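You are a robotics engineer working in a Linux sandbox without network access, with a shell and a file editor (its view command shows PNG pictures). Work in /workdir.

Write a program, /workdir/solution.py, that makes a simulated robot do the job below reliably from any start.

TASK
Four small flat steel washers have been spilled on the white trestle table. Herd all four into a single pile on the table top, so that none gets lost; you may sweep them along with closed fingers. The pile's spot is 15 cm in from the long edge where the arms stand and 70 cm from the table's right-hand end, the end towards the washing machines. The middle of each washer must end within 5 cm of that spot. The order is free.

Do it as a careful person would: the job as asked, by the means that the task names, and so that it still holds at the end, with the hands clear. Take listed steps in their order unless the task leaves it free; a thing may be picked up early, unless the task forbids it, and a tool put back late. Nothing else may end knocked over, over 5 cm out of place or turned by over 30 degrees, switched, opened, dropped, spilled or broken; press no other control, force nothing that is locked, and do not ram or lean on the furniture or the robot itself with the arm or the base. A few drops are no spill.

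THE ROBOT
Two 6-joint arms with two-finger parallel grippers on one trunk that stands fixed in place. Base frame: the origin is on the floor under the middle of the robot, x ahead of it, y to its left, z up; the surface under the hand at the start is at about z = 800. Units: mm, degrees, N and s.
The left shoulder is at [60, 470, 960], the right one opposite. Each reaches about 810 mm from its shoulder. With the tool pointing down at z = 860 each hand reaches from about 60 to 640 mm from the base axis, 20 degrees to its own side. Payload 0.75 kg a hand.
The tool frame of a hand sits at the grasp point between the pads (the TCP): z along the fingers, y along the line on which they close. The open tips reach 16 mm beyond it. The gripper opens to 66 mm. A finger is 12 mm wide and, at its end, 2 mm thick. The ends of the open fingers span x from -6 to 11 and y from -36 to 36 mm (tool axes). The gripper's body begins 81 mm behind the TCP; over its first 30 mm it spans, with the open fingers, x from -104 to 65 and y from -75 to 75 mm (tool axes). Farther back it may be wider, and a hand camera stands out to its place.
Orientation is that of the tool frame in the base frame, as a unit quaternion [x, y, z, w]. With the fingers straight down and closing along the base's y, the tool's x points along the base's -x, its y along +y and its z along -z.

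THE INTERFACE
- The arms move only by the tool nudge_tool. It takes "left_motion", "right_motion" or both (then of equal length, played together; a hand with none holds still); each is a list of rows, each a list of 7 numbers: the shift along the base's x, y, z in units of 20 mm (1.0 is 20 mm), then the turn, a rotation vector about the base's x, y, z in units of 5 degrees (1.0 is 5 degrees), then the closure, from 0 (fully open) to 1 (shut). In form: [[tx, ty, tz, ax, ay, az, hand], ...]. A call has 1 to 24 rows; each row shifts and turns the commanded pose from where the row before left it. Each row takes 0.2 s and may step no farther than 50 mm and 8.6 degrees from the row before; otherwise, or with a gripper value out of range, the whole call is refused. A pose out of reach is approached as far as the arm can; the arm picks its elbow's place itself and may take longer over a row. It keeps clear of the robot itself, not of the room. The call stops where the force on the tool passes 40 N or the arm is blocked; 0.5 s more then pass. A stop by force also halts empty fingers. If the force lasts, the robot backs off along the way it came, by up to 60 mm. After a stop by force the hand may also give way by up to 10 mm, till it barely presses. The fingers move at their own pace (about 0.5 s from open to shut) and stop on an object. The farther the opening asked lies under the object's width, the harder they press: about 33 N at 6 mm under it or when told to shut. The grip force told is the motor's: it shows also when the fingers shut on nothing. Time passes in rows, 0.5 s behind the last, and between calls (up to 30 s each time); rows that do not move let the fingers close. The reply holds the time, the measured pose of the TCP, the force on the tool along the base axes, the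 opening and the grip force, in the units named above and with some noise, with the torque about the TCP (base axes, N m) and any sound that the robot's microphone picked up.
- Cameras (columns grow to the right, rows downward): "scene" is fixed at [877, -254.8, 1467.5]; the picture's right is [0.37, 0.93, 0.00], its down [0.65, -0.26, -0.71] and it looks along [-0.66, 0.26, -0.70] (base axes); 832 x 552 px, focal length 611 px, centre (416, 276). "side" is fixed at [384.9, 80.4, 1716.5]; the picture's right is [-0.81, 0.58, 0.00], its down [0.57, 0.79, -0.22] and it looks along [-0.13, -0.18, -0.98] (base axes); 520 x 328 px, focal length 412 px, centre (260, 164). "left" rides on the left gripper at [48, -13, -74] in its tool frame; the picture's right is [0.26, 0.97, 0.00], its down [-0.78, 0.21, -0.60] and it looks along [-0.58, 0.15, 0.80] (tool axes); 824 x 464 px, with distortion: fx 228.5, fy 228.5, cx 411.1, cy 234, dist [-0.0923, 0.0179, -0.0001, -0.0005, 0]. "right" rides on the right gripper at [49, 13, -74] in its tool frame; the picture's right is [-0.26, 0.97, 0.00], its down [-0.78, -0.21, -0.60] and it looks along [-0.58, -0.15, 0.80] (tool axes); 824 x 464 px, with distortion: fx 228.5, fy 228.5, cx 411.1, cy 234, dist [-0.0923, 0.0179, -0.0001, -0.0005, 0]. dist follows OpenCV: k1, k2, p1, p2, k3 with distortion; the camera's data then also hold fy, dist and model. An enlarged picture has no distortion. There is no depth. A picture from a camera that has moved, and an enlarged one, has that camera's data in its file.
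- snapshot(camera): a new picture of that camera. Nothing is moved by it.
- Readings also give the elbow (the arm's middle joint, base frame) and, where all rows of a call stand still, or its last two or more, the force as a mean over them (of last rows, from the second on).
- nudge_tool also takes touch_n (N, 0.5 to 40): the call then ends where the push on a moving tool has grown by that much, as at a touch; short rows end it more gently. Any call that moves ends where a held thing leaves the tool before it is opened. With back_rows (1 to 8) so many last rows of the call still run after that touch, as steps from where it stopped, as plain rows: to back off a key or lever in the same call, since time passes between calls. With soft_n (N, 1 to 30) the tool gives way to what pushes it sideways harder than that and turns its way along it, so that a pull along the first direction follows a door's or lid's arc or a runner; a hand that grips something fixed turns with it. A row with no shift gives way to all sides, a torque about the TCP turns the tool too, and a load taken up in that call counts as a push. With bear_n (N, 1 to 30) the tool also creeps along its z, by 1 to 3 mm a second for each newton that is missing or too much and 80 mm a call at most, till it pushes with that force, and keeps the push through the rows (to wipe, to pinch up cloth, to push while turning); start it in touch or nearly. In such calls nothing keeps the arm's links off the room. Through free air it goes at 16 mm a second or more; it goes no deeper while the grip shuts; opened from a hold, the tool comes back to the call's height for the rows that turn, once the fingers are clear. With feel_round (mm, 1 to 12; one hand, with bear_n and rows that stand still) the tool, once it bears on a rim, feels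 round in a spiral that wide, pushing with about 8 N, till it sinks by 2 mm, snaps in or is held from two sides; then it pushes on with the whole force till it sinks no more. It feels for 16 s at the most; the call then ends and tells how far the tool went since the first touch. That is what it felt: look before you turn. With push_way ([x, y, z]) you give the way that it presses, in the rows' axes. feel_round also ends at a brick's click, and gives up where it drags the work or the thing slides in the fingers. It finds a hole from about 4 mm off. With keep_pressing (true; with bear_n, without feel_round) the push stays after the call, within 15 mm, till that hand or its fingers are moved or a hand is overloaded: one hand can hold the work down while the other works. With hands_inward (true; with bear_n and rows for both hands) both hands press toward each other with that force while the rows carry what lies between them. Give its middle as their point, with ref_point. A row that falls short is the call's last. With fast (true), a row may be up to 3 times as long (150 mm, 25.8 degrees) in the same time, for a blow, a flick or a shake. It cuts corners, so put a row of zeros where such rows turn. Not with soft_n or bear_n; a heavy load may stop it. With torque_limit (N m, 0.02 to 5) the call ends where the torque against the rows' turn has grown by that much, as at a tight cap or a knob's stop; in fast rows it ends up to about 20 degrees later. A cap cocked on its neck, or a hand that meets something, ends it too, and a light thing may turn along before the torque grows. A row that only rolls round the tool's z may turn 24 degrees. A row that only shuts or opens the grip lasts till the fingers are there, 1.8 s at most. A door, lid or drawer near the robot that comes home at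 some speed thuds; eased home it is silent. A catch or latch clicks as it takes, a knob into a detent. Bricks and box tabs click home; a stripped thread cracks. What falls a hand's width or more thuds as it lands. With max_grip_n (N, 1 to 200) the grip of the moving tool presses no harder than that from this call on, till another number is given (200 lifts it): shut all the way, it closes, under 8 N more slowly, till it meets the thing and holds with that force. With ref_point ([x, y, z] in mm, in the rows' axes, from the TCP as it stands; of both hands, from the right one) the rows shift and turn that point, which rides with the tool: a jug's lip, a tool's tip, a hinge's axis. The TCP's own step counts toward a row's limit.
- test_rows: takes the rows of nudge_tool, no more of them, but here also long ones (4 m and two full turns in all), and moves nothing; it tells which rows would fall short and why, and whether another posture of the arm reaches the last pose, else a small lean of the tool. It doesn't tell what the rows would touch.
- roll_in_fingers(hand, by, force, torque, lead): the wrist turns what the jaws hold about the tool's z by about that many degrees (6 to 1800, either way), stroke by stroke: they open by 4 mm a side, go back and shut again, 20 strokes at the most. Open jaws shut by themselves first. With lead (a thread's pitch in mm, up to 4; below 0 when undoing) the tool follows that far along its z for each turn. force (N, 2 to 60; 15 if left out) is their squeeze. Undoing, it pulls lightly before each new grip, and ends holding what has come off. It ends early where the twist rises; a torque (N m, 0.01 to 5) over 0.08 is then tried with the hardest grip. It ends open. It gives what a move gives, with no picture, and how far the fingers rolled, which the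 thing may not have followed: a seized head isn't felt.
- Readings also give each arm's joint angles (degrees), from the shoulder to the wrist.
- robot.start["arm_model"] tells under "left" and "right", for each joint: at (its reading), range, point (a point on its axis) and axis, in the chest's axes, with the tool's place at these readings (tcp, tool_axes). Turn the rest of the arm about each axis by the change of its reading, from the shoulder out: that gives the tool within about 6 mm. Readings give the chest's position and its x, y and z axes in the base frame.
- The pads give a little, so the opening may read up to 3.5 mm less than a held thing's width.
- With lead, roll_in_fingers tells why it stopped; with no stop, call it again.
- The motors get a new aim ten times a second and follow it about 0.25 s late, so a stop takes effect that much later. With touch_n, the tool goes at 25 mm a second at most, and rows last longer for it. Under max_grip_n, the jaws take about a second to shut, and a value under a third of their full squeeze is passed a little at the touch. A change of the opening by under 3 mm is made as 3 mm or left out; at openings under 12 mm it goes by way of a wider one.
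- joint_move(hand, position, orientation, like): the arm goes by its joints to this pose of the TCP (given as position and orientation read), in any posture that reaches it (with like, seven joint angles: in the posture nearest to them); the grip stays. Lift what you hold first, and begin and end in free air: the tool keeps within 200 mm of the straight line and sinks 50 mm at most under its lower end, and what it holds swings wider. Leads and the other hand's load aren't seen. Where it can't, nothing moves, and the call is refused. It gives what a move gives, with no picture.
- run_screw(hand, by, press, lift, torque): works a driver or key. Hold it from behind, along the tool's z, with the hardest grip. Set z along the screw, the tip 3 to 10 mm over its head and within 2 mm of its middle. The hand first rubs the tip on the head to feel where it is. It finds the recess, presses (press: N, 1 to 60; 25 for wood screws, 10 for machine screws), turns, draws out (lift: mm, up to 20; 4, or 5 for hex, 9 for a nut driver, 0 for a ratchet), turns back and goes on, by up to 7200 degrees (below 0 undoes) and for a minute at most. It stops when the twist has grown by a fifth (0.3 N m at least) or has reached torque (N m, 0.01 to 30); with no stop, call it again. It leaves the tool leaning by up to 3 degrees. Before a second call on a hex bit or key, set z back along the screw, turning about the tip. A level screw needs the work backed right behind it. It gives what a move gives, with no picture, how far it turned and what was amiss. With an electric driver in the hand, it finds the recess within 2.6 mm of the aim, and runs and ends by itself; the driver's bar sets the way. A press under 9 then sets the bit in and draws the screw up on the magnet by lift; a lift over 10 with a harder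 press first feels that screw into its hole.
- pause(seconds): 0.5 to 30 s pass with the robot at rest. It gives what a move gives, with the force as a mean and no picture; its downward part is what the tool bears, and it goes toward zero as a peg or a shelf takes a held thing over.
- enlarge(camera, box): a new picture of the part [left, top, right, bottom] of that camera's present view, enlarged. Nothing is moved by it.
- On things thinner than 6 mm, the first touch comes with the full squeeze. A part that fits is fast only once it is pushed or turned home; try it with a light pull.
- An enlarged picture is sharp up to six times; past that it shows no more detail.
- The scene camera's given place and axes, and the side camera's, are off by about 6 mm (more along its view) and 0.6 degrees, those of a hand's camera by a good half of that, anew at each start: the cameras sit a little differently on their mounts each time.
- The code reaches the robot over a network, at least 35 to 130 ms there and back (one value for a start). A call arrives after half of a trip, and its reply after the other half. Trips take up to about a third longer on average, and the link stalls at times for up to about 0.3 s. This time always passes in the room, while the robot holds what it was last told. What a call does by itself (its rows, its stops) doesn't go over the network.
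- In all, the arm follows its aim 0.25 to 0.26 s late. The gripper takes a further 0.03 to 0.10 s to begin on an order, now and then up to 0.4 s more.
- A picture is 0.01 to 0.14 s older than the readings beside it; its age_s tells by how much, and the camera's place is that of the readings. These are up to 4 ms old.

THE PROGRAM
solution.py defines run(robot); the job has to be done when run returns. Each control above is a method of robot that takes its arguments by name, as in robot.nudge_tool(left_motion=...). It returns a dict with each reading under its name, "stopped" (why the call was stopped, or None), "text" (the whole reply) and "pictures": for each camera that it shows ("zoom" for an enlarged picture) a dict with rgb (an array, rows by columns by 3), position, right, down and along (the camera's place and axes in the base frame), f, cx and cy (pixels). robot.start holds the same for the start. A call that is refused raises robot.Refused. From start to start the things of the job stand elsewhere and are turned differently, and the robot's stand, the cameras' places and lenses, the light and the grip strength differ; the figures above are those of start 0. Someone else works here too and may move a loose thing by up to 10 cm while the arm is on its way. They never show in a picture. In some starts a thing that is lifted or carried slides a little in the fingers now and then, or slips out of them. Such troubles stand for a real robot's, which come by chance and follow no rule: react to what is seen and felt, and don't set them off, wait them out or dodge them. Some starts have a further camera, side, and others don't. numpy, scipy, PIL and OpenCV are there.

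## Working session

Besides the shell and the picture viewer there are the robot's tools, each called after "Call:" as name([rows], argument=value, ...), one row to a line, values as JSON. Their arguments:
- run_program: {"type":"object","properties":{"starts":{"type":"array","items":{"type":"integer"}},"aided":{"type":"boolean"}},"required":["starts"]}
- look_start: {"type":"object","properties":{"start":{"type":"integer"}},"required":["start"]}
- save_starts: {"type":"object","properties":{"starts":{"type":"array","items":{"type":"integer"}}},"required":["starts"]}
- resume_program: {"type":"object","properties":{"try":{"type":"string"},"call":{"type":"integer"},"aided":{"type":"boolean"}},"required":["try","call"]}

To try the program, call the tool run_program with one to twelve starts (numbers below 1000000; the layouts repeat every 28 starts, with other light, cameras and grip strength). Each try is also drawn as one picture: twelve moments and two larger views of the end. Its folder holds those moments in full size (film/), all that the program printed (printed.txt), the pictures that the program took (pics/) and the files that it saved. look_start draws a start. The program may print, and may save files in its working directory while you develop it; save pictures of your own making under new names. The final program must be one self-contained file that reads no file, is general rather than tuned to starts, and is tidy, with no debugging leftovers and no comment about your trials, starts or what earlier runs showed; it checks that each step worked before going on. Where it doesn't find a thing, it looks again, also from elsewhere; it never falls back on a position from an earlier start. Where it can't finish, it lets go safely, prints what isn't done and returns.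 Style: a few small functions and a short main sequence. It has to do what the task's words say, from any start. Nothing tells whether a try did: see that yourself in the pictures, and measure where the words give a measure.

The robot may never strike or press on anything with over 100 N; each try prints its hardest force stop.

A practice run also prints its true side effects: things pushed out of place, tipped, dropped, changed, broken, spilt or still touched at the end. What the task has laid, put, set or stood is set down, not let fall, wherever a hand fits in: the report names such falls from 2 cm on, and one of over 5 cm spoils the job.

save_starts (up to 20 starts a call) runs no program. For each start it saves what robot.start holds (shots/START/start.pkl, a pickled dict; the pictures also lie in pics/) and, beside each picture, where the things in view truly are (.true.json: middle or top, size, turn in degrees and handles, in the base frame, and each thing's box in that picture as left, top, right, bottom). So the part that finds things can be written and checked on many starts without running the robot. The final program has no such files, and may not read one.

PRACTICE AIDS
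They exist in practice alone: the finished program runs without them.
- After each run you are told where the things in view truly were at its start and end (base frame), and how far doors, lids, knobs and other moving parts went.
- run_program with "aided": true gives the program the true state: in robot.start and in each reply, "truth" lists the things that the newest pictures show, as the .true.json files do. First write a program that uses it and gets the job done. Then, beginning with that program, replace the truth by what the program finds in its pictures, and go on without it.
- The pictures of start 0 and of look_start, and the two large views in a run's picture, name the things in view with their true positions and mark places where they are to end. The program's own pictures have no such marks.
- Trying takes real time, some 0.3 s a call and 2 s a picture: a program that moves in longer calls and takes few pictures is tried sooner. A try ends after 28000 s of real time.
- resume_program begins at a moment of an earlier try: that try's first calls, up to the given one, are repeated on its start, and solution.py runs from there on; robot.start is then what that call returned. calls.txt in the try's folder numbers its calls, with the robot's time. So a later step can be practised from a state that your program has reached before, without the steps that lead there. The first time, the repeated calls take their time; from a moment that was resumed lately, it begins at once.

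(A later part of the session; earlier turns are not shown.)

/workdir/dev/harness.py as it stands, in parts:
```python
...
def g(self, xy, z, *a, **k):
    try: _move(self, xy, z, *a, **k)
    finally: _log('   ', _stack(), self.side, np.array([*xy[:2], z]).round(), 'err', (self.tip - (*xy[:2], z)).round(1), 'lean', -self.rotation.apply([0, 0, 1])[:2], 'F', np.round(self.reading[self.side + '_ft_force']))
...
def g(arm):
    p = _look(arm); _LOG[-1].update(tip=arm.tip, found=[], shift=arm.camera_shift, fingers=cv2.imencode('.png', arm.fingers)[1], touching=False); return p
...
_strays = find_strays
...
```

```bash
cd /workdir && cat dev/sol.py && echo ------- && cat dev/harness.py && echo ------ && tail -20 solution.py
```

```text
"""Herd four flat washers into one pile on the white trestle table.

The shut fingers press on a washer and slide it along the top, under the eye of the hand's
camera. The right hand measures the table and makes the pile; the left hand brings in what lies
beyond its reach. Lengths are in mm, in the base frame.
"""
import cv2
import numpy as np
from numpy.linalg import norm
from scipy import ndimage
from scipy.spatial.transform import Rotation

WASHERS = 4
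LAPS = 6
SPOT_FROM_CORNER = np.array([150, 700])  # from the near edge and from the right-hand end
PILE_RADIUS = 36                         # what counts as piled; the task allows 50
RING_RADIUS = 65                         # a washer passes the pile at this distance
SLOTS = np.array([(1, 1), (1, -1), (-1, -1), (-1, 1)]) / np.sqrt(2)
# Where to look for washers and for tall things: two corners each, from the spot.
SEARCH_AREA = np.array([(-160, -450), (350, 450)])
TALL_AREA = np.array([(-90, -450), (350, 450)])

TOP = 800                                # the table top
FACE = TOP + 2                           # the upper face of a washer
HOVER = TOP + 80                         # the fingertip's height for a close look
HIGH = TOP + 235                         # its height for travel, over all things on the table
RIM_RADII, HOLE_RADIUS = (9, 20), 3.6
FAR, CLOSE, PINNED = 0.5, 0.42, 0.55     # least score of a washer: from afar, close by, pinned

DOWN = Rotation.from_quat([0, 1, 0, 0])
APEX = np.array([7, 0, 17])              # the fingertip's corner that the camera sees, tool frame
BODY, WRIST = 98, 217                    # how far these lie behind the fingertip
BODY_SIDES = np.array([(-65, 0), (104, 0), (0, 75), (0, -75)])
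PRESS = {"bear_n": 5, "push_way": [0, 0, -1]}
# For the left hand, mirrored for the right one. A hand parks at its last lookout.
SHOULDER = np.array([60, 470])
LOOKOUTS = np.array([(240, 110), (430, 190), (300, 380)])


class Trouble(Exception):
    """A step did not work."""


def unit(vector):
    return vector / max(norm(vector), 1e-9)


# ---------------------------------------------------------------- seeing

def camera_axes(picture):
    return np.array([picture["right"], picture["down"], picture["along"]])


def top_view(picture, low, high, step, z):
    """The level plane at z as seen from above (rows along x), and which cells are in view."""
    x, y = np.meshgrid(*(np.arange(a, b, step) for a, b in zip(low, high)), indexing="ij")
    rays = (np.dstack([x, y, np.full(x.shape, z)]) - picture["position"]) @ camera_axes(picture).T
    flat = rays[..., :2] / np.maximum(rays[..., 2:], 1)
    k1, k2 = picture.get("dist", (0, 0))[:2]
    square = (flat ** 2).sum(2, keepdims=True)
    pixels = picture["f"] * flat * (1 + k1 * square + k2 * square ** 2)
    pixels = (pixels + (picture["cx"], picture["cy"])).astype("f4")
    size = np.array(picture["rgb"].shape[1::-1])
    seen = (rays[..., 2] > 1) & ((pixels > 1) & (pixels < size - 2)).all(2)
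    if "fingers" in picture:
        seen &= cv2.remap(picture["fingers"], pixels, None, cv2.INTER_NEAREST) == 0
    view = cv2.remap(picture["rgb"].astype("f4"), pixels, None, cv2.INTER_CUBIC,
                     borderMode=cv2.BORDER_REPLICATE)
    return view.clip(0), seen


def edge_field(view, seen):
    """For each cell, the doubled angle of its edge as a complex number, of size 1 when clear."""
    along_x, along_y = np.gradient(cv2.GaussianBlur(view, (0, 0), 0.8), axis=(0, 1))
    slope = along_x + 1j * along_y
    energy = ndimage.gaussian_filter((abs(slope) ** 2).sum(2), 0.7)
    noise = np.median(np.append(energy[seen], 0)).clip(0.3)
    return seen * ndimage.gaussian_filter((slope ** 2).sum(2), 0.7) / (energy + 2 * noise)


def ring_mean(field, radius, order=2):
    """About each cell, the share of a circle that runs along edges (order 0: lies in a mask)."""
    span = np.arange(-int(radius) - 2, int(radius) + 3)
    offset = span[:, None] + 1j * span
    ring = np.exp(-2 * (abs(offset) - radius) ** 2)
    kernel = ring / ring.sum() * np.exp(1j * order * np.angle(offset))
    return sum(cv2.filter2D(part(field).astype("f4"), -1, part(kernel).astype("f4"),
                            borderType=cv2.BORDER_CONSTANT) for part in (np.real, np.imag))


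def find_washers(picture, low, high, least):
    """Rows of x, y, radius and score (least to 1) for whatever has a washer's rim and hole."""
    step = np.clip(0.8 * (picture["position"][2] - TOP) / picture["f"], 0.5, 1.5)
    view, seen = top_view(picture, low, high, step, FACE)
    edges = edge_field(view, seen)
    radii = np.arange(*RIM_RADII, 0.7 * step)
    rims = np.array([ring_mean(edges, radius / step) for radius in radii])
    hole = ndimage.maximum_filter(ring_mean(edges, HOLE_RADIUS / step), 3)
    score = (2 * rims.max(0) + hole) / 3
    peaks = (score > least) & (score == ndimage.maximum_filter(score, 2 * int(12 / step) + 1))
    return np.c_[low + step * np.argwhere(peaks), radii[rims.argmax(0)][peaks], score[peaks]]


def washers_near(picture, xy, reach, least=CLOSE):
    """The washers that the picture shows within reach of xy, nearest first."""
    found = find_washers(picture, xy - reach - 25, xy + reach + 25, least)
    distance = norm(found[:, :2] - xy, axis=1)
    return [found[i] for i in distance.argsort() if distance[i] < reach]


def find_pinned(picture, tip, radius):
    """The middle of the half hidden washer of this radius at the fingertip, or None."""
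    step, low = 0.5, tip[:2] - 45
    view, seen = top_view(picture, low, low + 90, step, tip[2])
    edges = edge_field(view, seen)
    rim = np.max([ring_mean(edges, scale * radius / step)
                  for scale in np.linspace(0.88, 1.12, 9)], axis=0)
    score = rim / np.maximum(ring_mean(seen, radius / step, order=0), 0.45)
    cells = low + step * np.dstack(np.indices(score.shape))
    score[norm(cells - tip[:2], axis=2) > radius + 3] = 0
    return cells.reshape(-1, 2)[score.argmax()] if score.max() > PINNED else None


def on_white(picture, found, low, high):
    """Those of the found washers that have the bare white table round them."""
    step = 2
    view, seen = top_view(picture, low, high, step, TOP)
    if not len(found):
        return found
    white = seen & (view.min(2) > 0.6 * np.percentile(view[seen].min(1), 75))
    cells = np.dstack(np.indices(seen.shape)) * step + low
    rings = [abs(norm(cells - (x, y), axis=2) - radius - 5) < step for x, y, radius, _ in found]
    return found[[white[ring].mean() > 0.5 for ring in rings]]


def find_border(picture, tip, axis):
    """Where the white top begins along x (axis 0) or y (axis 1), level with the tip, or None."""
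    height = picture["position"][2] - TOP
    low = picture["position"][:2] - height * np.array([0.2, 0.5])
    step = height / 150
    view, seen = top_view(picture, low, low + height * np.array([0.8, 1]), step, TOP)
    shade = np.log(ndimage.median_filter(view.min(2), 5) + 10)
    if axis:
        shade, seen = shade.T, seen.T
    seen = (seen[4:] & seen[:-4]).astype(float)
    rise = seen * np.clip((shade[4:] - shade[:-4]) / 0.12, -1, 1)
    rows, columns = np.indices(rise.shape)
    aside = columns + (low - tip[:2])[1 - axis] / step
    votes = []
    for slant in np.linspace(-0.2, 0.2, 41):
        rising, visible = (ndimage.map_coordinates(image, [rows + slant * aside, columns], order=1)
                           for image in (rise, seen))
        votes.append(rising.mean(1) / np.maximum(visible.mean(1), 0.4))
    votes = ndimage.uniform_filter1d(np.array(votes), 3).max(0)
    lines = np.flatnonzero((votes > 0.8) & (votes == ndimage.maximum_filter1d(votes, 9)))
    return low[axis] + step * (lines[-1] + 2) if len(lines) else None


def find_tall(pictures, low, high):
    """Places where no picture sees the table through the air 80 mm above it."""
    step, clear = 4, False
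    for picture in pictures:
        view, seen = top_view(picture, low, high, step, TOP + 80)
        if seen.any():
            tint = view / np.maximum(np.percentile(view[seen], 75, axis=0), 1)
            clear = clear | (seen & (tint.min(2) > 0.55) & (np.ptp(tint, axis=2) < 0.12))
    tall = ndimage.binary_opening(ndimage.median_filter(~clear, 5), np.ones((7, 7)))
    return low + 2 * step * np.argwhere(tall[::2, ::2])


def find_fingers(pictures, expected):
    """The mask of what stays dark in all pictures of a hand's camera, and its apex pixel."""
    shades = [cv2.GaussianBlur(picture["rgb"].max(2), (0, 0), 1) for picture in pictures]
    dark = np.all([shade < 0.5 * np.percentile(shade, 85) for shade in shades], axis=0)
    labels, _ = ndimage.label(ndimage.binary_opening(dark, np.ones((3, 3))))
    mask = np.maximum.accumulate(labels == np.bincount(labels[labels > 0], minlength=1).argmax())
    rows, columns = mask.nonzero()
    apex = np.array([columns[rows < rows[0] + 2].mean(), rows[0]])
    if norm(apex - expected) > 45:
        raise Trouble("a hand's camera does not show the fingertips")
    return cv2.dilate(mask.astype("u1"), np.ones((7, 7))), apex


# ---------------------------------------------------------------- moving

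def choose_lean(point, shoulder, tall):
    """The hand's axis, up from a fingertip at point: in reach and clear of the tall places.

    Where it can, it leans towards its camera, which then sees what lies under the fingertip.
    """
    lean = np.mgrid[-0.68:0.69:0.04, -0.68:0.69:0.04].reshape(2, -1).T
    up = np.sqrt(1 - (lean ** 2).sum(1))
    axes = np.c_[lean, up]
    lowest = BODY * up - (lean @ BODY_SIDES.T).max(1)
    stretch = norm(point + WRIST * axes - (*shoulder, 960), axis=1)
    near = tall[(norm(tall - point[:2], axis=1) < 250) & (point[2] < HIGH), None]
    body = point[:2] + BODY * lean + (20, 0)
    gap = (abs(near - body) - (85, 75) * np.sqrt(1 - lean ** 2)).max(2).min(0, initial=np.inf)
    faults = (10 * norm(lean - (-0.2, 0), axis=1), 12 * (lean[:, 0] + 0.1),
              (stretch - 540) / 15, (35 - gap) / 3)
    cost = (np.maximum(faults, 0) ** 2).sum(0)
    return axes[np.where(lowest > 28, cost, np.inf).argmin()]


def forward_lean(rotation):
    return -rotation.apply([0, 0, 1])[0]


def tip_offset(rotation):
    """From the TCP to the point of the fingertip's 12 mm wide end that touches first."""
    return rotation.apply(APEX - (np.interp(forward_lean(rotation), (-0.1, 0.1), (0, 12)), 0, 0))


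class Arm:
    """An arm with shut fingers, moved by its fingertip, and the camera on its hand."""

    def __init__(self, robot, side):
        self.robot, self.side, self.reading = robot, side, robot.start
        mirror = (1, 1) if side == "left" else (1, -1)
        self.shoulder, self.lookouts = SHOULDER * mirror, LOOKOUTS * mirror
        self.tall, self.misreading = np.empty((0, 2)), np.zeros(3)
        self.fingers = self.camera_shift = None
        picture = robot.start["pictures"][side]
        self.apex_in_camera = camera_axes(picture) @ (
            self.position + self.rotation.apply(APEX) - picture["position"])

    @property
    def position(self):
        return self.reading[f"{self.side}_position"] - self.misreading

    @property
    def rotation(self):
        return Rotation.from_quat(self.reading[f"{self.side}_orientation"])

    @property
    def tip(self):
        return self.position + tip_offset(self.rotation)

    def play(self, row=(0,) * 6, count=0, still=1, **options):
        rows = [[*map(float, row), 1.0]] * count + [[0.0] * 6 + [1.0]] * still
        try:
            self.reading = self.robot.nudge_tool(**{f"{self.side}_motion": rows}, **options)
        except self.robot.Refused as refusal:
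            raise Trouble(f"a move of the {self.side} arm was refused: {refusal}")
        if self.reading["stopped"]:
            raise Trouble(f"the {self.side} arm was stopped: {self.reading['stopped']}")

    def move(self, xy, z, step=35, **options):
        """Take the fingertip straight to a point, in rows of at most step."""
        point = np.array([*xy[:2], z], float)
        axis = choose_lean(point, self.shoulder, self.tall)
        goal = Rotation.from_rotvec(unit(np.cross((0, 0, 1), axis)) * np.arccos(axis[2])) * DOWN
        shift = point - tip_offset(goal) - self.position
        turn = (goal * self.rotation.inv()).as_rotvec(degrees=True)
        count = int(max(norm(shift) / step, norm(turn) / 5)) + 1
        self.play(np.r_[shift / 20, turn / 5] / count, count, **options)

    def settle(self, xy, z):
        """Move to a point and make up for what the joints' friction leaves undone."""
        for _ in range(4):
            self.move(xy, z)
            if norm(self.tip - (*xy[:2], z)) < 12:
                return
        raise Trouble(f"the {self.side} hand does not get to its place")

    def lift(self):
        if self.tip[2] < HOVER - 15:
            self.settle(self.tip[:2], HOVER)

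    def press(self):
        """Sink till the fingertip bears on something."""
        for _ in range(4):
            before = self.tip[2]
            self.play(still=6, **PRESS)
            if before - self.tip[2] < 2 and self.tip[2] < FACE + 12:
                return
        raise Trouble(f"the {self.side} fingertip does not get down to the table")

    def travel(self, xy):
        """Go over xy at travel height, or as near as the arm gets without stretching."""
        self.lift()
        if self.tip[2] < HIGH - 15:
            self.settle(self.drawn_in(self.tip[:2]), HIGH)
        self.move(self.drawn_in(xy), HIGH)

    def drawn_in(self, xy):
        return self.shoulder + unit(xy - self.shoulder) * min(norm(xy - self.shoulder), 560)

    def park(self):
        if norm(self.tip - (*self.lookouts[-1], HIGH)) > 40:
            self.travel(self.lookouts[-1])

    def anchor(self, picture):
        """The picture with its camera shifted so that the fingertip is seen where it is read."""
        shift = self.camera_shift @ camera_axes(picture) - self.misreading
        return dict(picture, position=picture["position"] + shift, fingers=self.fingers)

    def look(self):
        return self.anchor(snapshot(self.robot, self.side))

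    def look_round(self, shift):
        """Pictures from the lookouts, which also tell where the camera sees the fingertip."""
        self.play(still=3)
        if self.reading[f"{self.side}_gripper_width"] > 4:
            raise Trouble(f"the {self.side} fingers do not shut")
        pictures = []
        for xy in self.lookouts:
            self.travel(xy + shift)
            pictures.append(snapshot(self.robot, self.side))
        self.park()
        apex, focal = self.apex_in_camera, pictures[0]["f"]
        centre = np.array([pictures[0]["cx"], pictures[0]["cy"]])
        if self.fingers is None:
            self.fingers, pixel = find_fingers(pictures, centre + focal * apex[:2] / apex[2])
            ray = unit(np.r_[pixel - centre, focal])
            self.camera_shift = apex - ray * (ray @ apex)
        return [self.anchor(picture) for picture in pictures]


def snapshot(robot, camera):
    return robot.snapshot(camera=camera)["pictures"][camera]


def fixed_pictures(robot):
    return [snapshot(robot, camera) for camera in robot.start["pictures"]
            if camera not in ("left", "right")]


# ---------------------------------------------------------------- the job

def survey(left, right, lap):
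    """Pictures of the table from all cameras, the hands' from other places in each lap."""
    shift = 15 * lap * np.array([np.cos(2 * lap), np.sin(2 * lap)])
    right.park()
    return left.look_round(shift) + right.look_round(shift) + fixed_pictures(right.robot)


def measure_border(arm, axis, lookouts):
    """Find a border of the table from above, then measure it from close by."""
    for xy in np.array(lookouts, float):
        arm.travel(xy)
        rough = find_border(arm.look(), arm.tip, axis)
        if rough is None:
            continue
        xy[axis] = rough + (28, 0)[axis]
        arm.travel(xy)
        arm.move(xy, TOP + 55)
        fine = find_border(arm.look(), arm.tip, axis)
        if fine is not None and abs(fine - rough) < 40:
            return fine
    raise Trouble(f"the table's {('near edge', 'right-hand end')[axis]} was not found")


def measure_spot(arm):
    edge = measure_border(arm, 0, [(240, -100), (330, -160), (200, -40)])
    end = measure_border(arm, 1, [(edge + 240, y) for y in (-740, -620, -860)])
    arm.park()
    return np.array([edge, end]) + SPOT_FROM_CORNER


def strike_off(found, place):
    """One picture's washers without the one that it shows for this place."""
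    distance = norm(found[:, :2] - place[:2], axis=1)
    return found[distance > distance.min(initial=60)]


def find_strays(pictures, spot, pile, spare):
    """Where the pictures best agree on the missing washers, nearest first; then spare places."""
    low, high = spot + SEARCH_AREA
    sightings = [on_white(picture, find_washers(picture, low, high, FAR), low, high)
                 for picture in pictures]
    for washer in pile:
        sightings = [strike_off(found, washer) for found in sightings]
    places, missing = [], WASHERS - len(pile)
    while len(places) < missing + spare and any(map(len, sightings)):
        found = np.vstack(sightings)
        weights = (norm(found[:, None, :2] - found[:, :2], axis=2) < 22) * (found[:, 3] - FAR)
        weights = weights[weights.sum(1).argmax()]
        if weights.sum() < 0.12:
            break
        places.append(np.average(found[:, :2], axis=0, weights=weights))
        sightings = [strike_off(found, places[-1]) for found in sightings]
    return sorted(places[:missing], key=lambda place: norm(place - spot)) + places[missing:]


def sight(arm, place, z, reach, spot):
    """From this height, the middle and the radius of the washer nearest place, off the pile."""
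    arm.move(place, z)
    if forward_lean(arm.rotation) > 0:  # the fingers hide what lies under them
        arm.move(place + (35, 0), z)
    for washer in washers_near(arm.look(), place, reach):
        if norm(washer[:2] - spot) > PILE_RADIUS - 7:
            return washer[:2], washer[2]
    raise Trouble(f"no washer is seen near {place.round()}")


def pin(arm, place, spot):
    """Press the fingertip on the washer near place; returns its middle and its radius."""
    arm.travel(place)
    middle, _ = sight(arm, place, HOVER, 80, spot)
    lead = np.zeros(2)  # makes up for where the fingertip lands off its aim
    for _ in range(4):
        expected = middle
        middle, radius = sight(arm, middle + lead, TOP + 35, 40, spot)
        if norm(middle - expected) > 12:
            continue
        arm.move(middle + lead, TOP + 8, step=6)
        arm.press()
        pinned = find_pinned(arm.look(), arm.tip, radius)
        if pinned is not None:
            if norm(pinned - arm.tip[:2]) < radius - 4.5:
                return pinned, radius
            lead += 0.7 * (pinned - arm.tip[:2])
        arm.lift()
    raise Trouble("the fingertip did not come down on the washer")


def slide(arm, middle, radius, waypoints):
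    """Slide the pinned washer through the waypoints, with a look at it before each short leg."""
    aims = [middle]
    for waypoint in waypoints:
        aims.extend(np.linspace(aims[-1], waypoint, int(norm(waypoint - aims[-1]) / 80) + 2)[1:])
    for aim in aims[1:]:
        middle = find_pinned(arm.look(), arm.tip, radius)
        if middle is None or norm(middle - arm.tip[:2]) > radius:
            raise Trouble("the washer got out from under the fingertip")
        arm.move(arm.tip[:2] + aim - middle, arm.tip[2], step=10, **PRESS)
    arm.lift()


def align(arm, place, spot):
    """Correct the arm's reading of y by where the fixed cameras see a washer that it touched."""
    middle, _ = pin(arm, place, spot)
    arm.park()
    errors = [middle[1] - washer[1] for picture in fixed_pictures(arm.robot)
              for washer in washers_near(picture, middle, 28, FAR)[:1]]
    arm.misreading[1] += sum(errors) / (len(errors) + 0.5)


def way_to_slot(middle, radius, spot, pile):
    """Waypoints round the pile and into the handiest free one of four slots about the spot."""
    bearing = unit(middle - spot)
    slot = max(SLOTS, key=lambda slot: slot @ bearing + min(
        [25] + [norm(spot + 20 * slot - washer[:2]) for washer in pile]))
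    sweep = np.angle(complex(*slot) / complex(*bearing))
    angles = np.angle(complex(*bearing)) + np.linspace(0, sweep, int(abs(sweep) / 0.9) + 2)
    ring = spot + RING_RADIUS * np.c_[np.cos(angles), np.sin(angles)]
    return [*ring, spot + (radius + 24) * slot, spot + (radius + 5) * slot]


def herd(left, right, place, spot, pile):
    """Bring the washer near place into the pile."""
    if (norm(right.tall - place, axis=1) < 8).any():
        raise Trouble(f"something tall stands at {place.round()}")
    if norm(place - right.shoulder) > max(640, norm(place - left.shoulder)):
        right.park()
        middle, radius = pin(left, place, spot)
        bearing = unit(middle - spot)
        to_midline = -spot[1] / max(bearing[1], 0.3)
        place = spot + bearing * max(to_midline, RING_RADIUS)
        slide(left, middle, radius, [place])
    left.park()
    if not pile and not right.misreading.any():
        align(right, place, spot)
    middle, radius = pin(right, place, spot)
    slide(right, middle, radius, way_to_slot(middle, radius, spot, pile))


def count_pile(left, right, spot):
    """The washers in the pile, by a close look with the right hand."""
    left.park()
    if norm(right.tip[:2] - spot) > RING_RADIUS:
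        right.travel(spot)
    right.lift()
    right.settle(spot + (8, 0), TOP + 60)
    return washers_near(right.look(), spot, PILE_RADIUS)


def attempt(step, *arguments):
    """Do a step that may fail, and tell if it does."""
    try:
        return step(*arguments)
    except Trouble as trouble:
        print(f"{step.__name__}: {trouble}")
        return None


def make_pile(left, right):
    """Herd washers till all are seen in the pile or the laps are used up; returns the pile."""
    spot, pile = None, []
    for lap in range(LAPS):
        pictures = attempt(survey, left, right, lap)
        if pictures and spot is None:
            spot = attempt(measure_spot, right)
        if not pictures or spot is None:
            continue
        left.tall = right.tall = find_tall(pictures, *(spot + TALL_AREA))
        for place in find_strays(pictures, spot, pile, spare=lap):
            attempt(herd, left, right, place, spot, pile)
            counted = attempt(count_pile, left, right, spot)
            pile = pile if counted is None else counted
            if len(pile) >= WASHERS:
                return pile
    return pile


def run(robot):
    left, right = Arm(robot, "left"), Arm(robot, "right")
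    pile = make_pile(left, right)
    attempt(left.park)
    attempt(right.park)
    if len(pile) >= WASHERS:
        print("Done: all four washers lie in the pile.")
    else:
        print(f"Not done: only {len(pile)} of the {WASHERS} washers were seen in the pile.")
-------


# ---- development log
import pickle, sys
np.set_printoptions(precision=2, suppress=True, linewidth=200)
_OUT = open('out.txt', 'w'); _LOG = []; _S = {}
def _log(*a): _OUT.write(' '.join(map(str, a)) + '\n'); _OUT.flush()
def _truth(r):
    W = [(*t['centre'], t['size'][0]) for t in r.get('truth', []) if 'washer' in t['name']]
    return np.array(W).reshape(-1, 4)
def _stack():
    f = sys._getframe(2); n = []
    while f and f.f_code.co_name != 'run':
        if f.f_code.co_name not in ('attempt', 'g', 'make_pile', 'look', 'snapshot', 'washers_near', 'sight', 'settle', 'play', 'move'): n.append(f.f_code.co_name)
        f = f.f_back
    return '/'.join(n[::-1])
class _Spy:
    def __init__(s, r): s.r, s.start, s.Refused = r, r.start, r.Refused
    def snapshot(s, camera):
        r = s.r.snapshot(camera=camera); p = dict(r['pictures'][camera]); p['png'] = cv2.imencode('.png', p.pop('rgb'))[1]
        _S['W'] = _truth(r); _LOG.append(dict(label=_stack(), cam=camera, pic=p, W=_S['W'], table=_S.get('table')))
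        return r
    def nudge_tool(s, **k):
        r = s.r.nudge_tool(**k); _S['t'] = r['time_s']; _S['n'] = _S.get('n', 0) + 1
        return r
_move = Arm.move
def g(self, xy, z, *a, **k):
    try: _move(self, xy, z, *a, **k)
    finally: _log('   ', _stack(), self.side, np.array([*xy[:2], z]).round(), 'err', (self.tip - (*xy[:2], z)).round(1), 'lean', -self.rotation.apply([0, 0, 1])[:2], 'F', np.round(self.reading[self.side + '_ft_force']))
Arm.move = g
_look = Arm.look
def g(arm):
    p = _look(arm); _LOG[-1].update(tip=arm.tip, found=[], shift=arm.camera_shift, fingers=cv2.imencode('.png', arm.fingers)[1], touching=False); return p
Arm.look = g
def _tell(f, xy, reach):
    W = _S['W']; e = _LOG[-1]; e['found'] = f
    _log(len(_LOG) - 1, e['label'], e['cam'], 'tip', e['tip'].round(1), 'found', [w.round(2).tolist() for w in f], 'true', W[norm(W[:, :2] - xy, axis=1) < reach + 25][:, [0, 1, 3]].tolist())
_near = washers_near
def g(p, xy, reach, *a):
    f = _near(p, xy, reach, *a)
    if a: _log('FIXED', np.round(f, 1).tolist(), 'hand', xy, 'true', _S['W'][norm(_S['W'][:, :2] - xy, axis=1) < 40].tolist())
    else: _tell(f, xy, reach)
    return f
washers_near = g
_pinned = find_pinned
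def g(p, tip, radius):
    f = _pinned(p, tip, radius); _LOG[-1].update(touching=True, radius=radius); _tell([] if f is None else [np.r_[f, radius, 0]], tip[:2], 0); return f
find_pinned = g
_tall = find_tall
def g(*a):
    f = _tall(*a); _LOG[-1]['tall'] = f; return f
find_tall = g
_strays = find_strays
def g(*a):
    f = _strays(*a); _S['laps'] = _S.get('laps', 0) + 1; _log('STRAYS', np.round(f).tolist(), 'true', _S['W'][:, :2].tolist()); return f
find_strays = g
_align = align
def align(arm, *a):
    _align(arm, *a); _S['mis'] = arm.misreading[1].round(1); _log('MISREADING', arm.misreading)
_spot = measure_spot
def measure_spot(a):
    f = _S['spot'] = _spot(a); _log('SPOT', f, _S.get('table')); return f
_run = run
def run(robot):
    T = [t for t in robot.start.get('truth', []) if 'top' in t]
    if T: _S['table'] = T[0]['top']
    try: _run(_Spy(robot))
    finally: pickle.dump(_LOG, open('log.pkl', 'wb'))
    if T:
        spot = np.array([T[0]['top'][0] - 250, T[0]['top'][1] - 25.]); W = _truth(robot.snapshot(camera='scene'))
        line = f"RESULT {norm(W[:, :2] - spot, axis=1).round()} centre {(W[:, :2].mean(0) - spot).round()} spot err {(_S.get('spot', 0) - spot).round()} mis {_S.get('mis')} laps {_S.get('laps')} t {_S['t']} calls {_S['n']} pics {len(_LOG)}"
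        print(line); _log(line)
------
_align = align
def align(arm, *a):
    _align(arm, *a); _S['mis'] = arm.misreading[1].round(1); _log('MISREADING', arm.misreading)
_spot = measure_spot
def measure_spot(a):
    f = _S['spot'] = _spot(a); _log('SPOT', f, _S.get('table')); return f
_run = run
def run(robot):
    T = [t for t in robot.start.get('truth', []) if 'top' in t]
    if T: _S['table'] = T[0]['top']
    try: _run(_Spy(robot))
    finally: pickle.dump(_LOG, open('log.pkl', 'wb'))
    if T:
        spot = np.array([T[0]['top'][0] - 250, T[0]['top'][1] - 25.]); W = _truth(robot.snapshot(camera='scene'))
        line = f"RESULT {norm(W[:, :2] - spot, axis=1).round()} centre {(W[:, :2].mean(0) - spot).round()} spot err {(_S.get('spot', 0) - spot).round()} mis {_S.get('mis')} laps {_S.get('laps')} t {_S['t']} calls {_S['n']} pics {len(_LOG)}"
        print(line); _log(line)
_run2 = run
def run(robot):
    robot.start['pictures'].pop('side', None)
    _run2(robot)
```

```bash
cd /workdir && python - <<'E'
s=open('dev/harness.py').read()
s=s.replace("""def g(*a):
    f = _strays(*a);""","""def g(*a, **k):
    f = _strays(*a, **k);""")
open('dev/harness.py','w').write(s)
E
cat > dev/noside.py <<'E'
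_run2 = run
def run(robot):
    robot.start['pictures'].pop('side', None)
    _run2(robot)
E
cat dev/sol.py dev/harness.py dev/noside.py > solution.py && python -c "import solution" && rm -f out.txt
```

```text
(no output)
```

Call:
run_program(starts=[58], aided=true)

```text
start 58: the program ran to its end; ended at 320 s after 247 calls; force stops 0; side effects: none; picture: runs/014_start58/film.png
truly, at the start (base frame, mm): fender washer middle [304.0, 151.0, 801.0], turned -112.0 degrees; trestle table top [600.0, 25.0, 800.0], turned -90.0 degrees; fender washer middle [348.0, -108.0, 801.0], turned -57.0 degrees; fender washer middle [547.0, 114.0, 801.0], turned -73.0 degrees; fender washer middle [431.0, 171.0, 801.0], turned -46.0 degrees; magazine catch middle [574.0, -243.0, 830.0], slid to -0.0 (shut 0.0, open 4.0); radio tuning knob middle [333.0, -383.0, 856.0], turned to 0.0 degrees (shut 0.0, open 270.0); wax tin middle [627.0, 150.0, 814.0], turned -90.0 degrees; oak sill middle [497.0, 450.0, 808.0], turned -90.0 degrees; nailer magazine middle [642.0, -243.0, 842.0], slid to 0.1 (shut 0.0, open 70.0); radio volume knob middle [331.0, -429.0, 856.0], turned to 0.0 degrees (shut 0.0, open 270.0); radio middle [278.0, -480.0, 896.0], turned 88.0 degrees; primed baseboard middle [657.0, 450.0, 808.0], turned -90.0 degrees
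truly, at the end (base frame, mm): fender washer middle [358.0, -10.0, 801.0], turned -116.0 degrees; trestle table top [600.0, 25.0, 800.0], turned -90.0 degrees; fender washer middle [332.0, -20.0, 801.0], turned -71.0 degrees; fender washer middle [336.0, 9.0, 801.0], turned -74.0 degrees; fender washer middle [360.0, 12.0, 801.0], turned -57.0 degrees; radio middle [278.0, -480.0, 896.0], turned 88.0 degrees; radio tuning knob middle [333.0, -383.0, 856.0], turned to 0.0 degrees (shut 0.0, open 270.0); oak sill middle [497.0, 450.0, 808.0], turned -90.0 degrees; magazine catch middle [574.0, -243.0, 830.0], slid to -0.0 (shut 0.0, open 4.0); nailer magazine middle [642.0, -243.0, 842.0], slid to 0.1 (shut 0.0, open 70.0); primed baseboard middle [657.0, 450.0, 808.0], turned -90.0 degrees
truly, parts that move: magazine catch slides from 0 (shut) to 4 (open) mm: -0 at the start, -0 to -0 on the way, -0 at the end; radio tuning knob turns from 0 (shut) to 270 (open) degrees: 0 at the start, 0 to 0 on the way, 0 at the end; nailer magazine slides from 0 (shut) to 70 (open) mm: 0.1 at the start, 0.1 to 0.1 on the way, 0.1 at the end; radio volume knob turns from 0 (shut) to 270 (open) degrees: 0 at the start, 0 to 0 on the way, 0 at the end; nailer trigger slides from 0 (shut) to 6 (open) mm: -0 at the start, -0 to -0 on the way, -0 at the end; nailer nose slides from 0 (shut) to 6 (open) mm: -0 at the start, -0 to -0 on the way, -0 at the end; compressor fan turns from 0 (shut) to 360 (open) degrees: 0 at the start, 0 to 0 on the way, 0 at the end
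herd: no washer is seen near [311. 193.]
Done: all four washers lie in the pile.
RESULT [13. 27. 17. 16.] centre [-4. -2.] spot err [-0.  4.] mis -5.7 laps 2 t 319.8 calls 167 pics 79
```

Call:
run_program(starts=[38,63,56,64,33,69], aided=true)

```text
start 38: the program ran to its end; ended at 274 s after 206 calls; force stops 0; side effects: none; picture: runs/015_start38/film.png
truly, at the start (base frame, mm): fender washer middle [375.0, 130.0, 801.0], turned 115.0 degrees; trestle table top [600.0, 25.0, 800.0], turned -90.0 degrees; fender washer middle [392.0, -96.0, 801.0], turned -67.0 degrees; fender washer middle [456.0, 93.0, 801.0], turned 175.0 degrees; fender washer middle [428.0, 219.0, 801.0], turned -173.0 degrees; oak sill middle [514.0, 450.0, 808.0], turned -90.0 degrees; wax tin middle [644.0, 150.0, 814.0], turned -90.0 degrees; radio tuning knob middle [333.0, -383.0, 856.0], turned to 0.0 degrees (shut 0.0, open 270.0); magazine catch middle [574.0, -243.0, 830.0], slid to -0.0 (shut 0.0, open 4.0); radio volume knob middle [331.0, -429.0, 856.0], turned to 0.0 degrees (shut 0.0, open 270.0)
truly, at the end (base frame, mm): fender washer middle [361.0, 12.0, 801.0], turned 116.0 degrees; trestle table top [600.0, 25.0, 800.0], turned -90.0 degrees; fender washer middle [363.0, -15.0, 801.0], turned -72.0 degrees; fender washer middle [332.0, 19.0, 801.0], turned 175.0 degrees; fender washer middle [337.0, -5.0, 801.0], turned -172.0 degrees; radio middle [278.0, -480.0, 896.0], turned 88.0 degrees; oak sill middle [514.0, 450.0, 808.0], turned -90.0 degrees; magazine catch middle [574.0, -243.0, 830.0], slid to -0.0 (shut 0.0, open 4.0); nailer magazine middle [642.0, -243.0, 842.0], slid to 0.1 (shut 0.0, open 70.0)
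truly, parts that move: radio tuning knob turns from 0 (shut) to 270 (open) degrees: 0 at the start, 0 to 0 on the way, 0 at the end; magazine catch slides from 0 (shut) to 4 (open) mm: -0 at the start, -0 to -0 on the way, -0 at the end; radio volume knob turns from 0 (shut) to 270 (open) degrees: 0 at the start, 0 to 0 on the way, 0 at the end; nailer magazine slides from 0 (shut) to 70 (open) mm: 0.1 at the start, 0.1 to 0.1 on the way, 0.1 at the end; nailer trigger slides from 0 (shut) to 6 (open) mm: -0 at the start, -0 to -0 on the way, -0 at the end; nailer nose slides from 0 (shut) to 6 (open) mm: -0 at the start, -0 to -0 on the way, -0 at the end; compressor fan turns from 0 (shut) to 360 (open) degrees: 0 at the start, 0 to 0 on the way, 0 at the end
Done: all four washers lie in the pile.
RESULT [16. 20. 26. 14.] centre [-2.  3.] spot err [-6.  2.] mis 7.8 laps 1 t 274.1 calls 139 pics 66

start 63: the program ran to its end; ended at 273 s after 220 calls; force stops 0; side effects: none; picture: runs/015_start63/film.png
truly, at the start (base frame, mm): fender washer middle [260.0, 124.0, 801.0], turned -26.0 degrees; trestle table top [600.0, -25.0, 800.0], turned -90.0 degrees; fender washer middle [305.0, -249.0, 801.0], turned 165.0 degrees; fender washer middle [503.0, 102.0, 801.0], turned 155.0 degrees; fender washer middle [393.0, 248.0, 801.0], turned -97.0 degrees; wax tin middle [600.0, 142.0, 814.0], turned -90.0 degrees; oak sill middle [470.0, 442.0, 808.0], turned -90.0 degrees; primed baseboard middle [630.0, 442.0, 808.0], turned -90.0 degrees; door casing piece middle [715.0, 30.0, 807.0], turned -86.0 degrees; radio tuning knob middle [333.0, -433.0, 856.0], turned to 0.0 degrees (shut 0.0, open 270.0); magazine catch middle [574.0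, -293.0, 830.0], slid to -0.0 (shut 0.0, open 4.0)
truly, at the end (base frame, mm): fender washer middle [334.0, -64.0, 801.0], turned -25.0 degrees; trestle table top [600.0, -25.0, 800.0], turned -90.0 degrees; fender washer middle [329.0, -91.0, 801.0], turned 160.0 degrees; fender washer middle [361.0, -64.0, 801.0], turned 151.0 degrees; fender washer middle [355.0, -88.0, 801.0], turned -100.0 degrees; radio tuning knob middle [333.0, -433.0, 856.0], turned to 0.0 degrees (shut 0.0, open 270.0); radio middle [278.0, -530.0, 896.0], turned 88.0 degrees; oak sill middle [470.0, 442.0, 808.0], turned -90.0 degrees; magazine catch middle [574.0, -293.0, 830.0], slid to -0.0 (shut 0.0, open 4.0); primed baseboard middle [630.0, 442.0, 808.0], turned -90.0 degrees; nailer magazine middle [642.0, -293.0, 842.0], slid to 0.1 (shut 0.0, open 70.0)
truly, parts that move: radio tuning knob turns from 0 (shut) to 270 (open) degrees: 0 at the start, 0 to 0 on the way, 0 at the end; magazine catch slides from 0 (shut) to 4 (open) mm: -0 at the start, -0 to -0 on the way, -0 at the end; nailer magazine slides from 0 (shut) to 70 (open) mm: 0.1 at the start, 0.1 to 0.1 on the way, 0.1 at the end; nailer nose slides from 0 (shut) to 6 (open) mm: -0 at the start, -0 to -0 on the way, -0 at the end; radio volume knob turns from 0 (shut) to 270 (open) degrees: 0 at the start, 0 to 0 on the way, 0 at the end; nailer trigger slides from 0 (shut) to 6 (open) mm: -0 at the start, -0 to -0 on the way, -0 at the end; compressor fan turns from 0 (shut) to 360 (open) degrees: 0 at the start, 0 to 0 on the way, 0 at the end
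herd: something tall stands at [411. 301.]
Done: all four washers lie in the pile.
RESULT [21. 46. 18. 38.] centre [ -5. -27.] spot err [-12. -11.] mis 0.0 laps 2 t 272.7 calls 146 pics 73

start 56: the program ran to its end; ended at 223 s after 175 calls; force stops 0; side effects: none; picture: runs/015_start56/film.png
truly, at the start (base frame, mm): fender washer middle [289.0, 69.0, 801.0], turned 135.0 degrees; trestle table top [600.0, -75.0, 800.0], turned -90.0 degrees; fender washer middle [360.0, -226.0, 801.0], turned -63.0 degrees; fender washer middle [589.0, -60.0, 801.0], turned -133.0 degrees; fender washer middle [445.0, 106.0, 801.0], turned -36.0 degrees; magazine catch middle [574.0, -343.0, 830.0], slid to -0.0 (shut 0.0, open 4.0); radio tuning knob middle [333.0, -483.0, 856.0], turned to 0.0 degrees (shut 0.0, open 270.0); nailer magazine middle [642.0, -343.0, 842.0], slid to 0.1 (shut 0.0, open 70.0); radio volume knob middle [331.0, -529.0, 856.0], turned to 0.0 degrees (shut 0.0, open 270.0); oak sill middle [501.0, 350.0, 808.0], turned -90.0 degrees; radio middle [278.0, -580.0, 896.0], turned 88.0 degrees; wax tin middle [631.0, 50.0, 814.0], turned -90.0 degrees; brad nailer middle [680.0, -415.0, 830.0], turned -90.0 degrees; nailer trigger middle [700.0, -428.0, 830.0], slid to -0.0 (shut 0.0, open 6.0); nailer nose middle [750.0, -319.0, 830.0], slid to -0.0 (shut 0.0, open 6.0); door casing piece middle [746.0, -62.0, 807.0], turned -86.0 degrees
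truly, at the end (base frame, mm): fender washer middle [338.0, -77.0, 801.0], turned 136.0 degrees; trestle table top [600.0, -75.0, 800.0], turned -90.0 degrees; fender washer middle [358.0, -109.0, 801.0], turned -66.0 degrees; fender washer middle [330.0, -99.0, 801.0], turned -134.0 degrees; fender washer middle [364.0, -82.0, 801.0], turned -39.0 degrees; radio tuning knob middle [333.0, -483.0, 856.0], turned to 0.0 degrees (shut 0.0, open 270.0); radio volume knob middle [331.0, -529.0, 856.0], turned to 0.0 degrees (shut 0.0, open 270.0); radio middle [278.0, -580.0, 896.0], turned 88.0 degrees; oak sill middle [501.0, 350.0, 808.0], turned -90.0 degrees; nailer magazine middle [642.0, -343.0, 842.0], slid to 0.1 (shut 0.0, open 70.0)
truly, parts that move: magazine catch slides from 0 (shut) to 4 (open) mm: -0 at the start, -0 to -0 on the way, -0 at the end; radio tuning knob turns from 0 (shut) to 270 (open) degrees: 0 at the start, 0 to 0 on the way, 0 at the end; nailer magazine slides from 0 (shut) to 70 (open) mm: 0.1 at the start, 0.1 to 0.1 on the way, 0.1 at the end; radio volume knob turns from 0 (shut) to 270 (open) degrees: 0 at the start, 0 to 0 on the way, 0 at the end; nailer trigger slides from 0 (shut) to 6 (open) mm: -0 at the start, -0 to -0 on the way, -0 at the end; nailer nose slides from 0 (shut) to 6 (open) mm: -0 at the start, -0 to -0 on the way, -0 at the end; compressor fan turns from 0 (shut) to 360 (open) degrees: 0 at the start, 0 to 0 on the way, 0 at the end
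Done: all four washers lie in the pile.
RESULT [26. 12. 20. 23.] centre [-2.  8.] spot err [-3.  2.] mis 8.3 laps 1 t 223.1 calls 117 pics 57

start 64: the program ran to its end; ended at 323 s after 238 calls; force stops 0; side effects: none; picture: runs/015_start64/film.png
truly, at the start (base frame, mm): fender washer middle [297.0, 196.0, 801.0], turned 133.0 degrees; trestle table top [600.0, 25.0, 800.0], turned -90.0 degrees; fender washer middle [278.0, -169.0, 801.0], turned 122.0 degrees; fender washer middle [389.0, 112.0, 801.0], turned -82.0 degrees; fender washer middle [329.0, 211.0, 801.0], turned -126.0 degrees; wax tin middle [517.0, 150.0, 814.0], turned -90.0 degrees; oak sill middle [387.0, 450.0, 808.0], turned -90.0 degrees; primed baseboard middle [547.0, 450.0, 808.0], turned -90.0 degrees; door casing piece middle [632.0, 38.0, 807.0], turned -86.0 degrees; radio tuning knob middle [333.0, -383.0, 856.0], turned to 0.0 degrees (shut 0.0, open 270.0); magazine catch middle [574.0, -243.0, 830.0], slid to -0.0 (shut 0.0, open 4.0)
truly, at the end (base frame, mm): fender washer middle [337.0, 14.0, 801.0], turned 127.0 degrees; trestle table top [600.0, 25.0, 800.0], turned -90.0 degrees; fender washer middle [370.0, -8.0, 801.0], turned 106.0 degrees; fender washer middle [341.0, -10.0, 801.0], turned -74.0 degrees; fender washer middle [366.0, 20.0, 801.0], turned -138.0 degrees; radio middle [278.0, -480.0, 896.0], turned 88.0 degrees; radio tuning knob middle [333.0, -383.0, 856.0], turned to 0.0 degrees (shut 0.0, open 270.0); oak sill middle [387.0, 450.0, 808.0], turned -90.0 degrees; primed baseboard middle [547.0, 450.0, 808.0], turned -90.0 degrees; magazine catch middle [574.0, -243.0, 830.0], slid to -0.0 (shut 0.0, open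 4.0); wax tin middle [517.0, 150.0, 814.0], turned -90.0 degrees; nailer magazine middle [642.0, -243.0, 842.0], slid to 0.1 (shut 0.0, open 70.0)
truly, parts that move: radio tuning knob turns from 0 (shut) to 270 (open) degrees: 0 at the start, 0 to 0 on the way, 0 at the end; magazine catch slides from 0 (shut) to 4 (open) mm: -0 at the start, -0 to -0 on the way, -0 at the end; nailer magazine slides from 0 (shut) to 70 (open) mm: 0.1 at the start, 0.1 to 0.1 on the way, 0.1 at the end; nailer trigger slides from 0 (shut) to 6 (open) mm: -0 at the start, -0 to -0 on the way, -0 at the end; nailer nose slides from 0 (shut) to 6 (open) mm: -0 at the start, -0 to -0 on the way, -0 at the end; radio volume knob turns from 0 (shut) to 270 (open) degrees: 0 at the start, 0 to 0 on the way, 0 at the end; compressor fan turns from 0 (shut) to 360 (open) degrees: 0 at the start, 0 to 0 on the way, 0 at the end
Done: all four washers lie in the pile.
RESULT [19. 22. 13. 26.] centre [4. 4.] spot err [5. 2.] mis 5.5 laps 2 t 322.7 calls 159 pics 78

start 33: the program ran to its end; ended at 239 s after 187 calls; force stops 0; side effects: none; picture: runs/015_start33/film.png
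truly, at the start (base frame, mm): fender washer middle [223.0, 130.0, 801.0], turned 90.0 degrees; trestle table top [600.0, 25.0, 800.0], turned -90.0 degrees; fender washer middle [289.0, -134.0, 801.0], turned -9.0 degrees; fender washer middle [463.0, 30.0, 801.0], turned 131.0 degrees; fender washer middle [359.0, 181.0, 801.0], turned -100.0 degrees; oak sill middle [419.0, 450.0, 808.0], turned -90.0 degrees; wax tin middle [549.0, 150.0, 814.0], turned -90.0 degrees; primed baseboard middle [579.0, 450.0, 808.0], turned -90.0 degrees; radio tuning knob middle [333.0, -383.0, 856.0], turned to 0.0 degrees (shut 0.0, open 270.0); magazine catch middle [574.0, -243.0, 830.0], slid to -0.0 (shut 0.0, open 4.0); door casing piece middle [664.0, 38.0, 807.0], turned -86.0 degrees; radio volume knob middle [331.0, -429.0, 856.0], turned to 0.0 degrees (shut 0.0, open 270.0); nailer magazine middle [642.0, -243.0, 842.0], slid to 0.1 (shut 0.0, open 70.0); radio middle [278.0, -480.0, 896.0], turned 88.0 degrees; casing backing block middle [799.0, 50.0, 819.0], turned -90.0 degrees
truly, at the end (base frame, mm): fender washer middle [344.0, 1.0, 801.0], turned 84.0 degrees; trestle table top [600.0, 25.0, 800.0], turned -90.0 degrees; fender washer middle [332.0, -21.0, 801.0], turned -6.0 degrees; fender washer middle [367.0, 8.0, 801.0], turned 137.0 degrees; fender washer middle [363.0, -17.0, 801.0], turned -101.0 degrees; radio middle [278.0, -480.0, 896.0], turned 88.0 degrees; radio tuning knob middle [333.0, -383.0, 856.0], turned to 0.0 degrees (shut 0.0, open 270.0); oak sill middle [419.0, 450.0, 808.0], turned -90.0 degrees; primed baseboard middle [579.0, 450.0, 808.0], turned -90.0 degrees; magazine catch middle [574.0, -243.0, 830.0], slid to -0.0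 (shut 0.0, open 4.0); wax tin middle [549.0, 150.0, 814.0], turned -90.0 degrees; nailer magazine middle [642.0, -243.0, 842.0], slid to 0.1 (shut 0.0, open 70.0)
truly, parts that move: radio tuning knob turns from 0 (shut) to 270 (open) degrees: 0 at the start, 0 to 0 on the way, 0 at the end; magazine catch slides from 0 (shut) to 4 (open) mm: -0 at the start, -0 to -0 on the way, -0 at the end; radio volume knob turns from 0 (shut) to 270 (open) degrees: 0 at the start, 0 to 0 on the way, 0 at the end; nailer magazine slides from 0 (shut) to 70 (open) mm: 0.1 at the start, 0.1 to 0.1 on the way, 0.1 at the end; nailer trigger slides from 0 (shut) to 6 (open) mm: -0 at the start, -0 to -0 on the way, -0 at the end; nailer nose slides from 0 (shut) to 6 (open) mm: -0 at the start, -0 to -0 on the way, -0 at the end; compressor fan turns from 0 (shut) to 360 (open) degrees: 0 at the start, 0 to 0 on the way, 0 at the end
Done: all four washers lie in the pile.
RESULT [ 6. 28. 19. 21.] centre [ 2. -7.] spot err [ 3. -6.] mis 4.9 laps 1 t 239.2 calls 127 pics 59

start 69: the program ran to its end; ended at 264 s after 213 calls; force stops 0; side effects: none; picture: runs/015_start69/film.png
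truly, at the start (base frame, mm): fender washer middle [297.0, 67.0, 801.0], turned 157.0 degrees; trestle table top [600.0, -25.0, 800.0], turned -90.0 degrees; fender washer middle [249.0, -64.0, 801.0], turned -14.0 degrees; fender washer middle [475.0, 13.0, 801.0], turned 95.0 degrees; fender washer middle [353.0, 190.0, 801.0], turned -24.0 degrees; oak sill middle [443.0, 400.0, 808.0], turned -90.0 degrees; wax tin middle [573.0, 100.0, 814.0], turned -90.0 degrees; magazine catch middle [574.0, -293.0, 830.0], slid to -0.0 (shut 0.0, open 4.0); primed baseboard middle [603.0, 400.0, 808.0], turned -90.0 degrees; radio tuning knob middle [333.0, -433.0, 856.0], turned to 0.0 degrees (shut 0.0, open 270.0); nailer magazine middle [642.0, -293.0, 842.0], slid to 0.1 (shut 0.0, open 70.0); radio volume knob middle [331.0, -479.0, 856.0], turned to 0.0 degrees (shut 0.0, open 270.0); door casing piece middle [688.0, -12.0, 807.0], turned -86.0 degrees
truly, at the end (base frame, mm): fender washer middle [339.0, -57.0, 801.0], turned 166.0 degrees; trestle table top [600.0, -25.0, 800.0], turned -90.0 degrees; fender washer middle [337.0, -31.0, 801.0], turned -15.0 degrees; fender washer middle [368.0, -32.0, 801.0], turned 93.0 degrees; fender washer middle [360.0, -55.0, 801.0], turned -19.0 degrees; radio tuning knob middle [333.0, -433.0, 856.0], turned to 0.0 degrees (shut 0.0, open 270.0); radio volume knob middle [331.0, -479.0, 856.0], turned to 0.0 degrees (shut 0.0, open 270.0); radio middle [278.0, -530.0, 896.0], turned 88.0 degrees; oak sill middle [443.0, 400.0, 808.0], turned -90.0 degrees; primed baseboard middle [603.0, 400.0, 808.0], turned -90.0 degrees; nailer magazine middle [642.0, -293.0, 842.0], slid to 0.1 (shut 0.0, open 70.0)
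truly, parts that move: magazine catch slides from 0 (shut) to 4 (open) mm: -0 at the start, -0 to -0 on the way, -0 at the end; radio tuning knob turns from 0 (shut) to 270 (open) degrees: 0 at the start, 0 to 0 on the way, 0 at the end; nailer magazine slides from 0 (shut) to 70 (open) mm: 0.1 at the start, 0.1 to 0.1 on the way, 0.1 at the end; radio volume knob turns from 0 (shut) to 270 (open) degrees: 0 at the start, 0 to 0 on the way, 0 at the end; nailer nose slides from 0 (shut) to 6 (open) mm: -0 at the start, -0 to -0 on the way, -0 at the end; compressor fan turns from 0 (shut) to 360 (open) degrees: 0 at the start, 0 to 0 on the way, 0 at the end
herd: no washer is seen near [254. -77.]
Done: all four washers lie in the pile.
RESULT [13. 23. 25. 11.] centre [1. 6.] spot err [7. 6.] mis -3.3 laps 2 t 263.9 calls 141 pics 71
```

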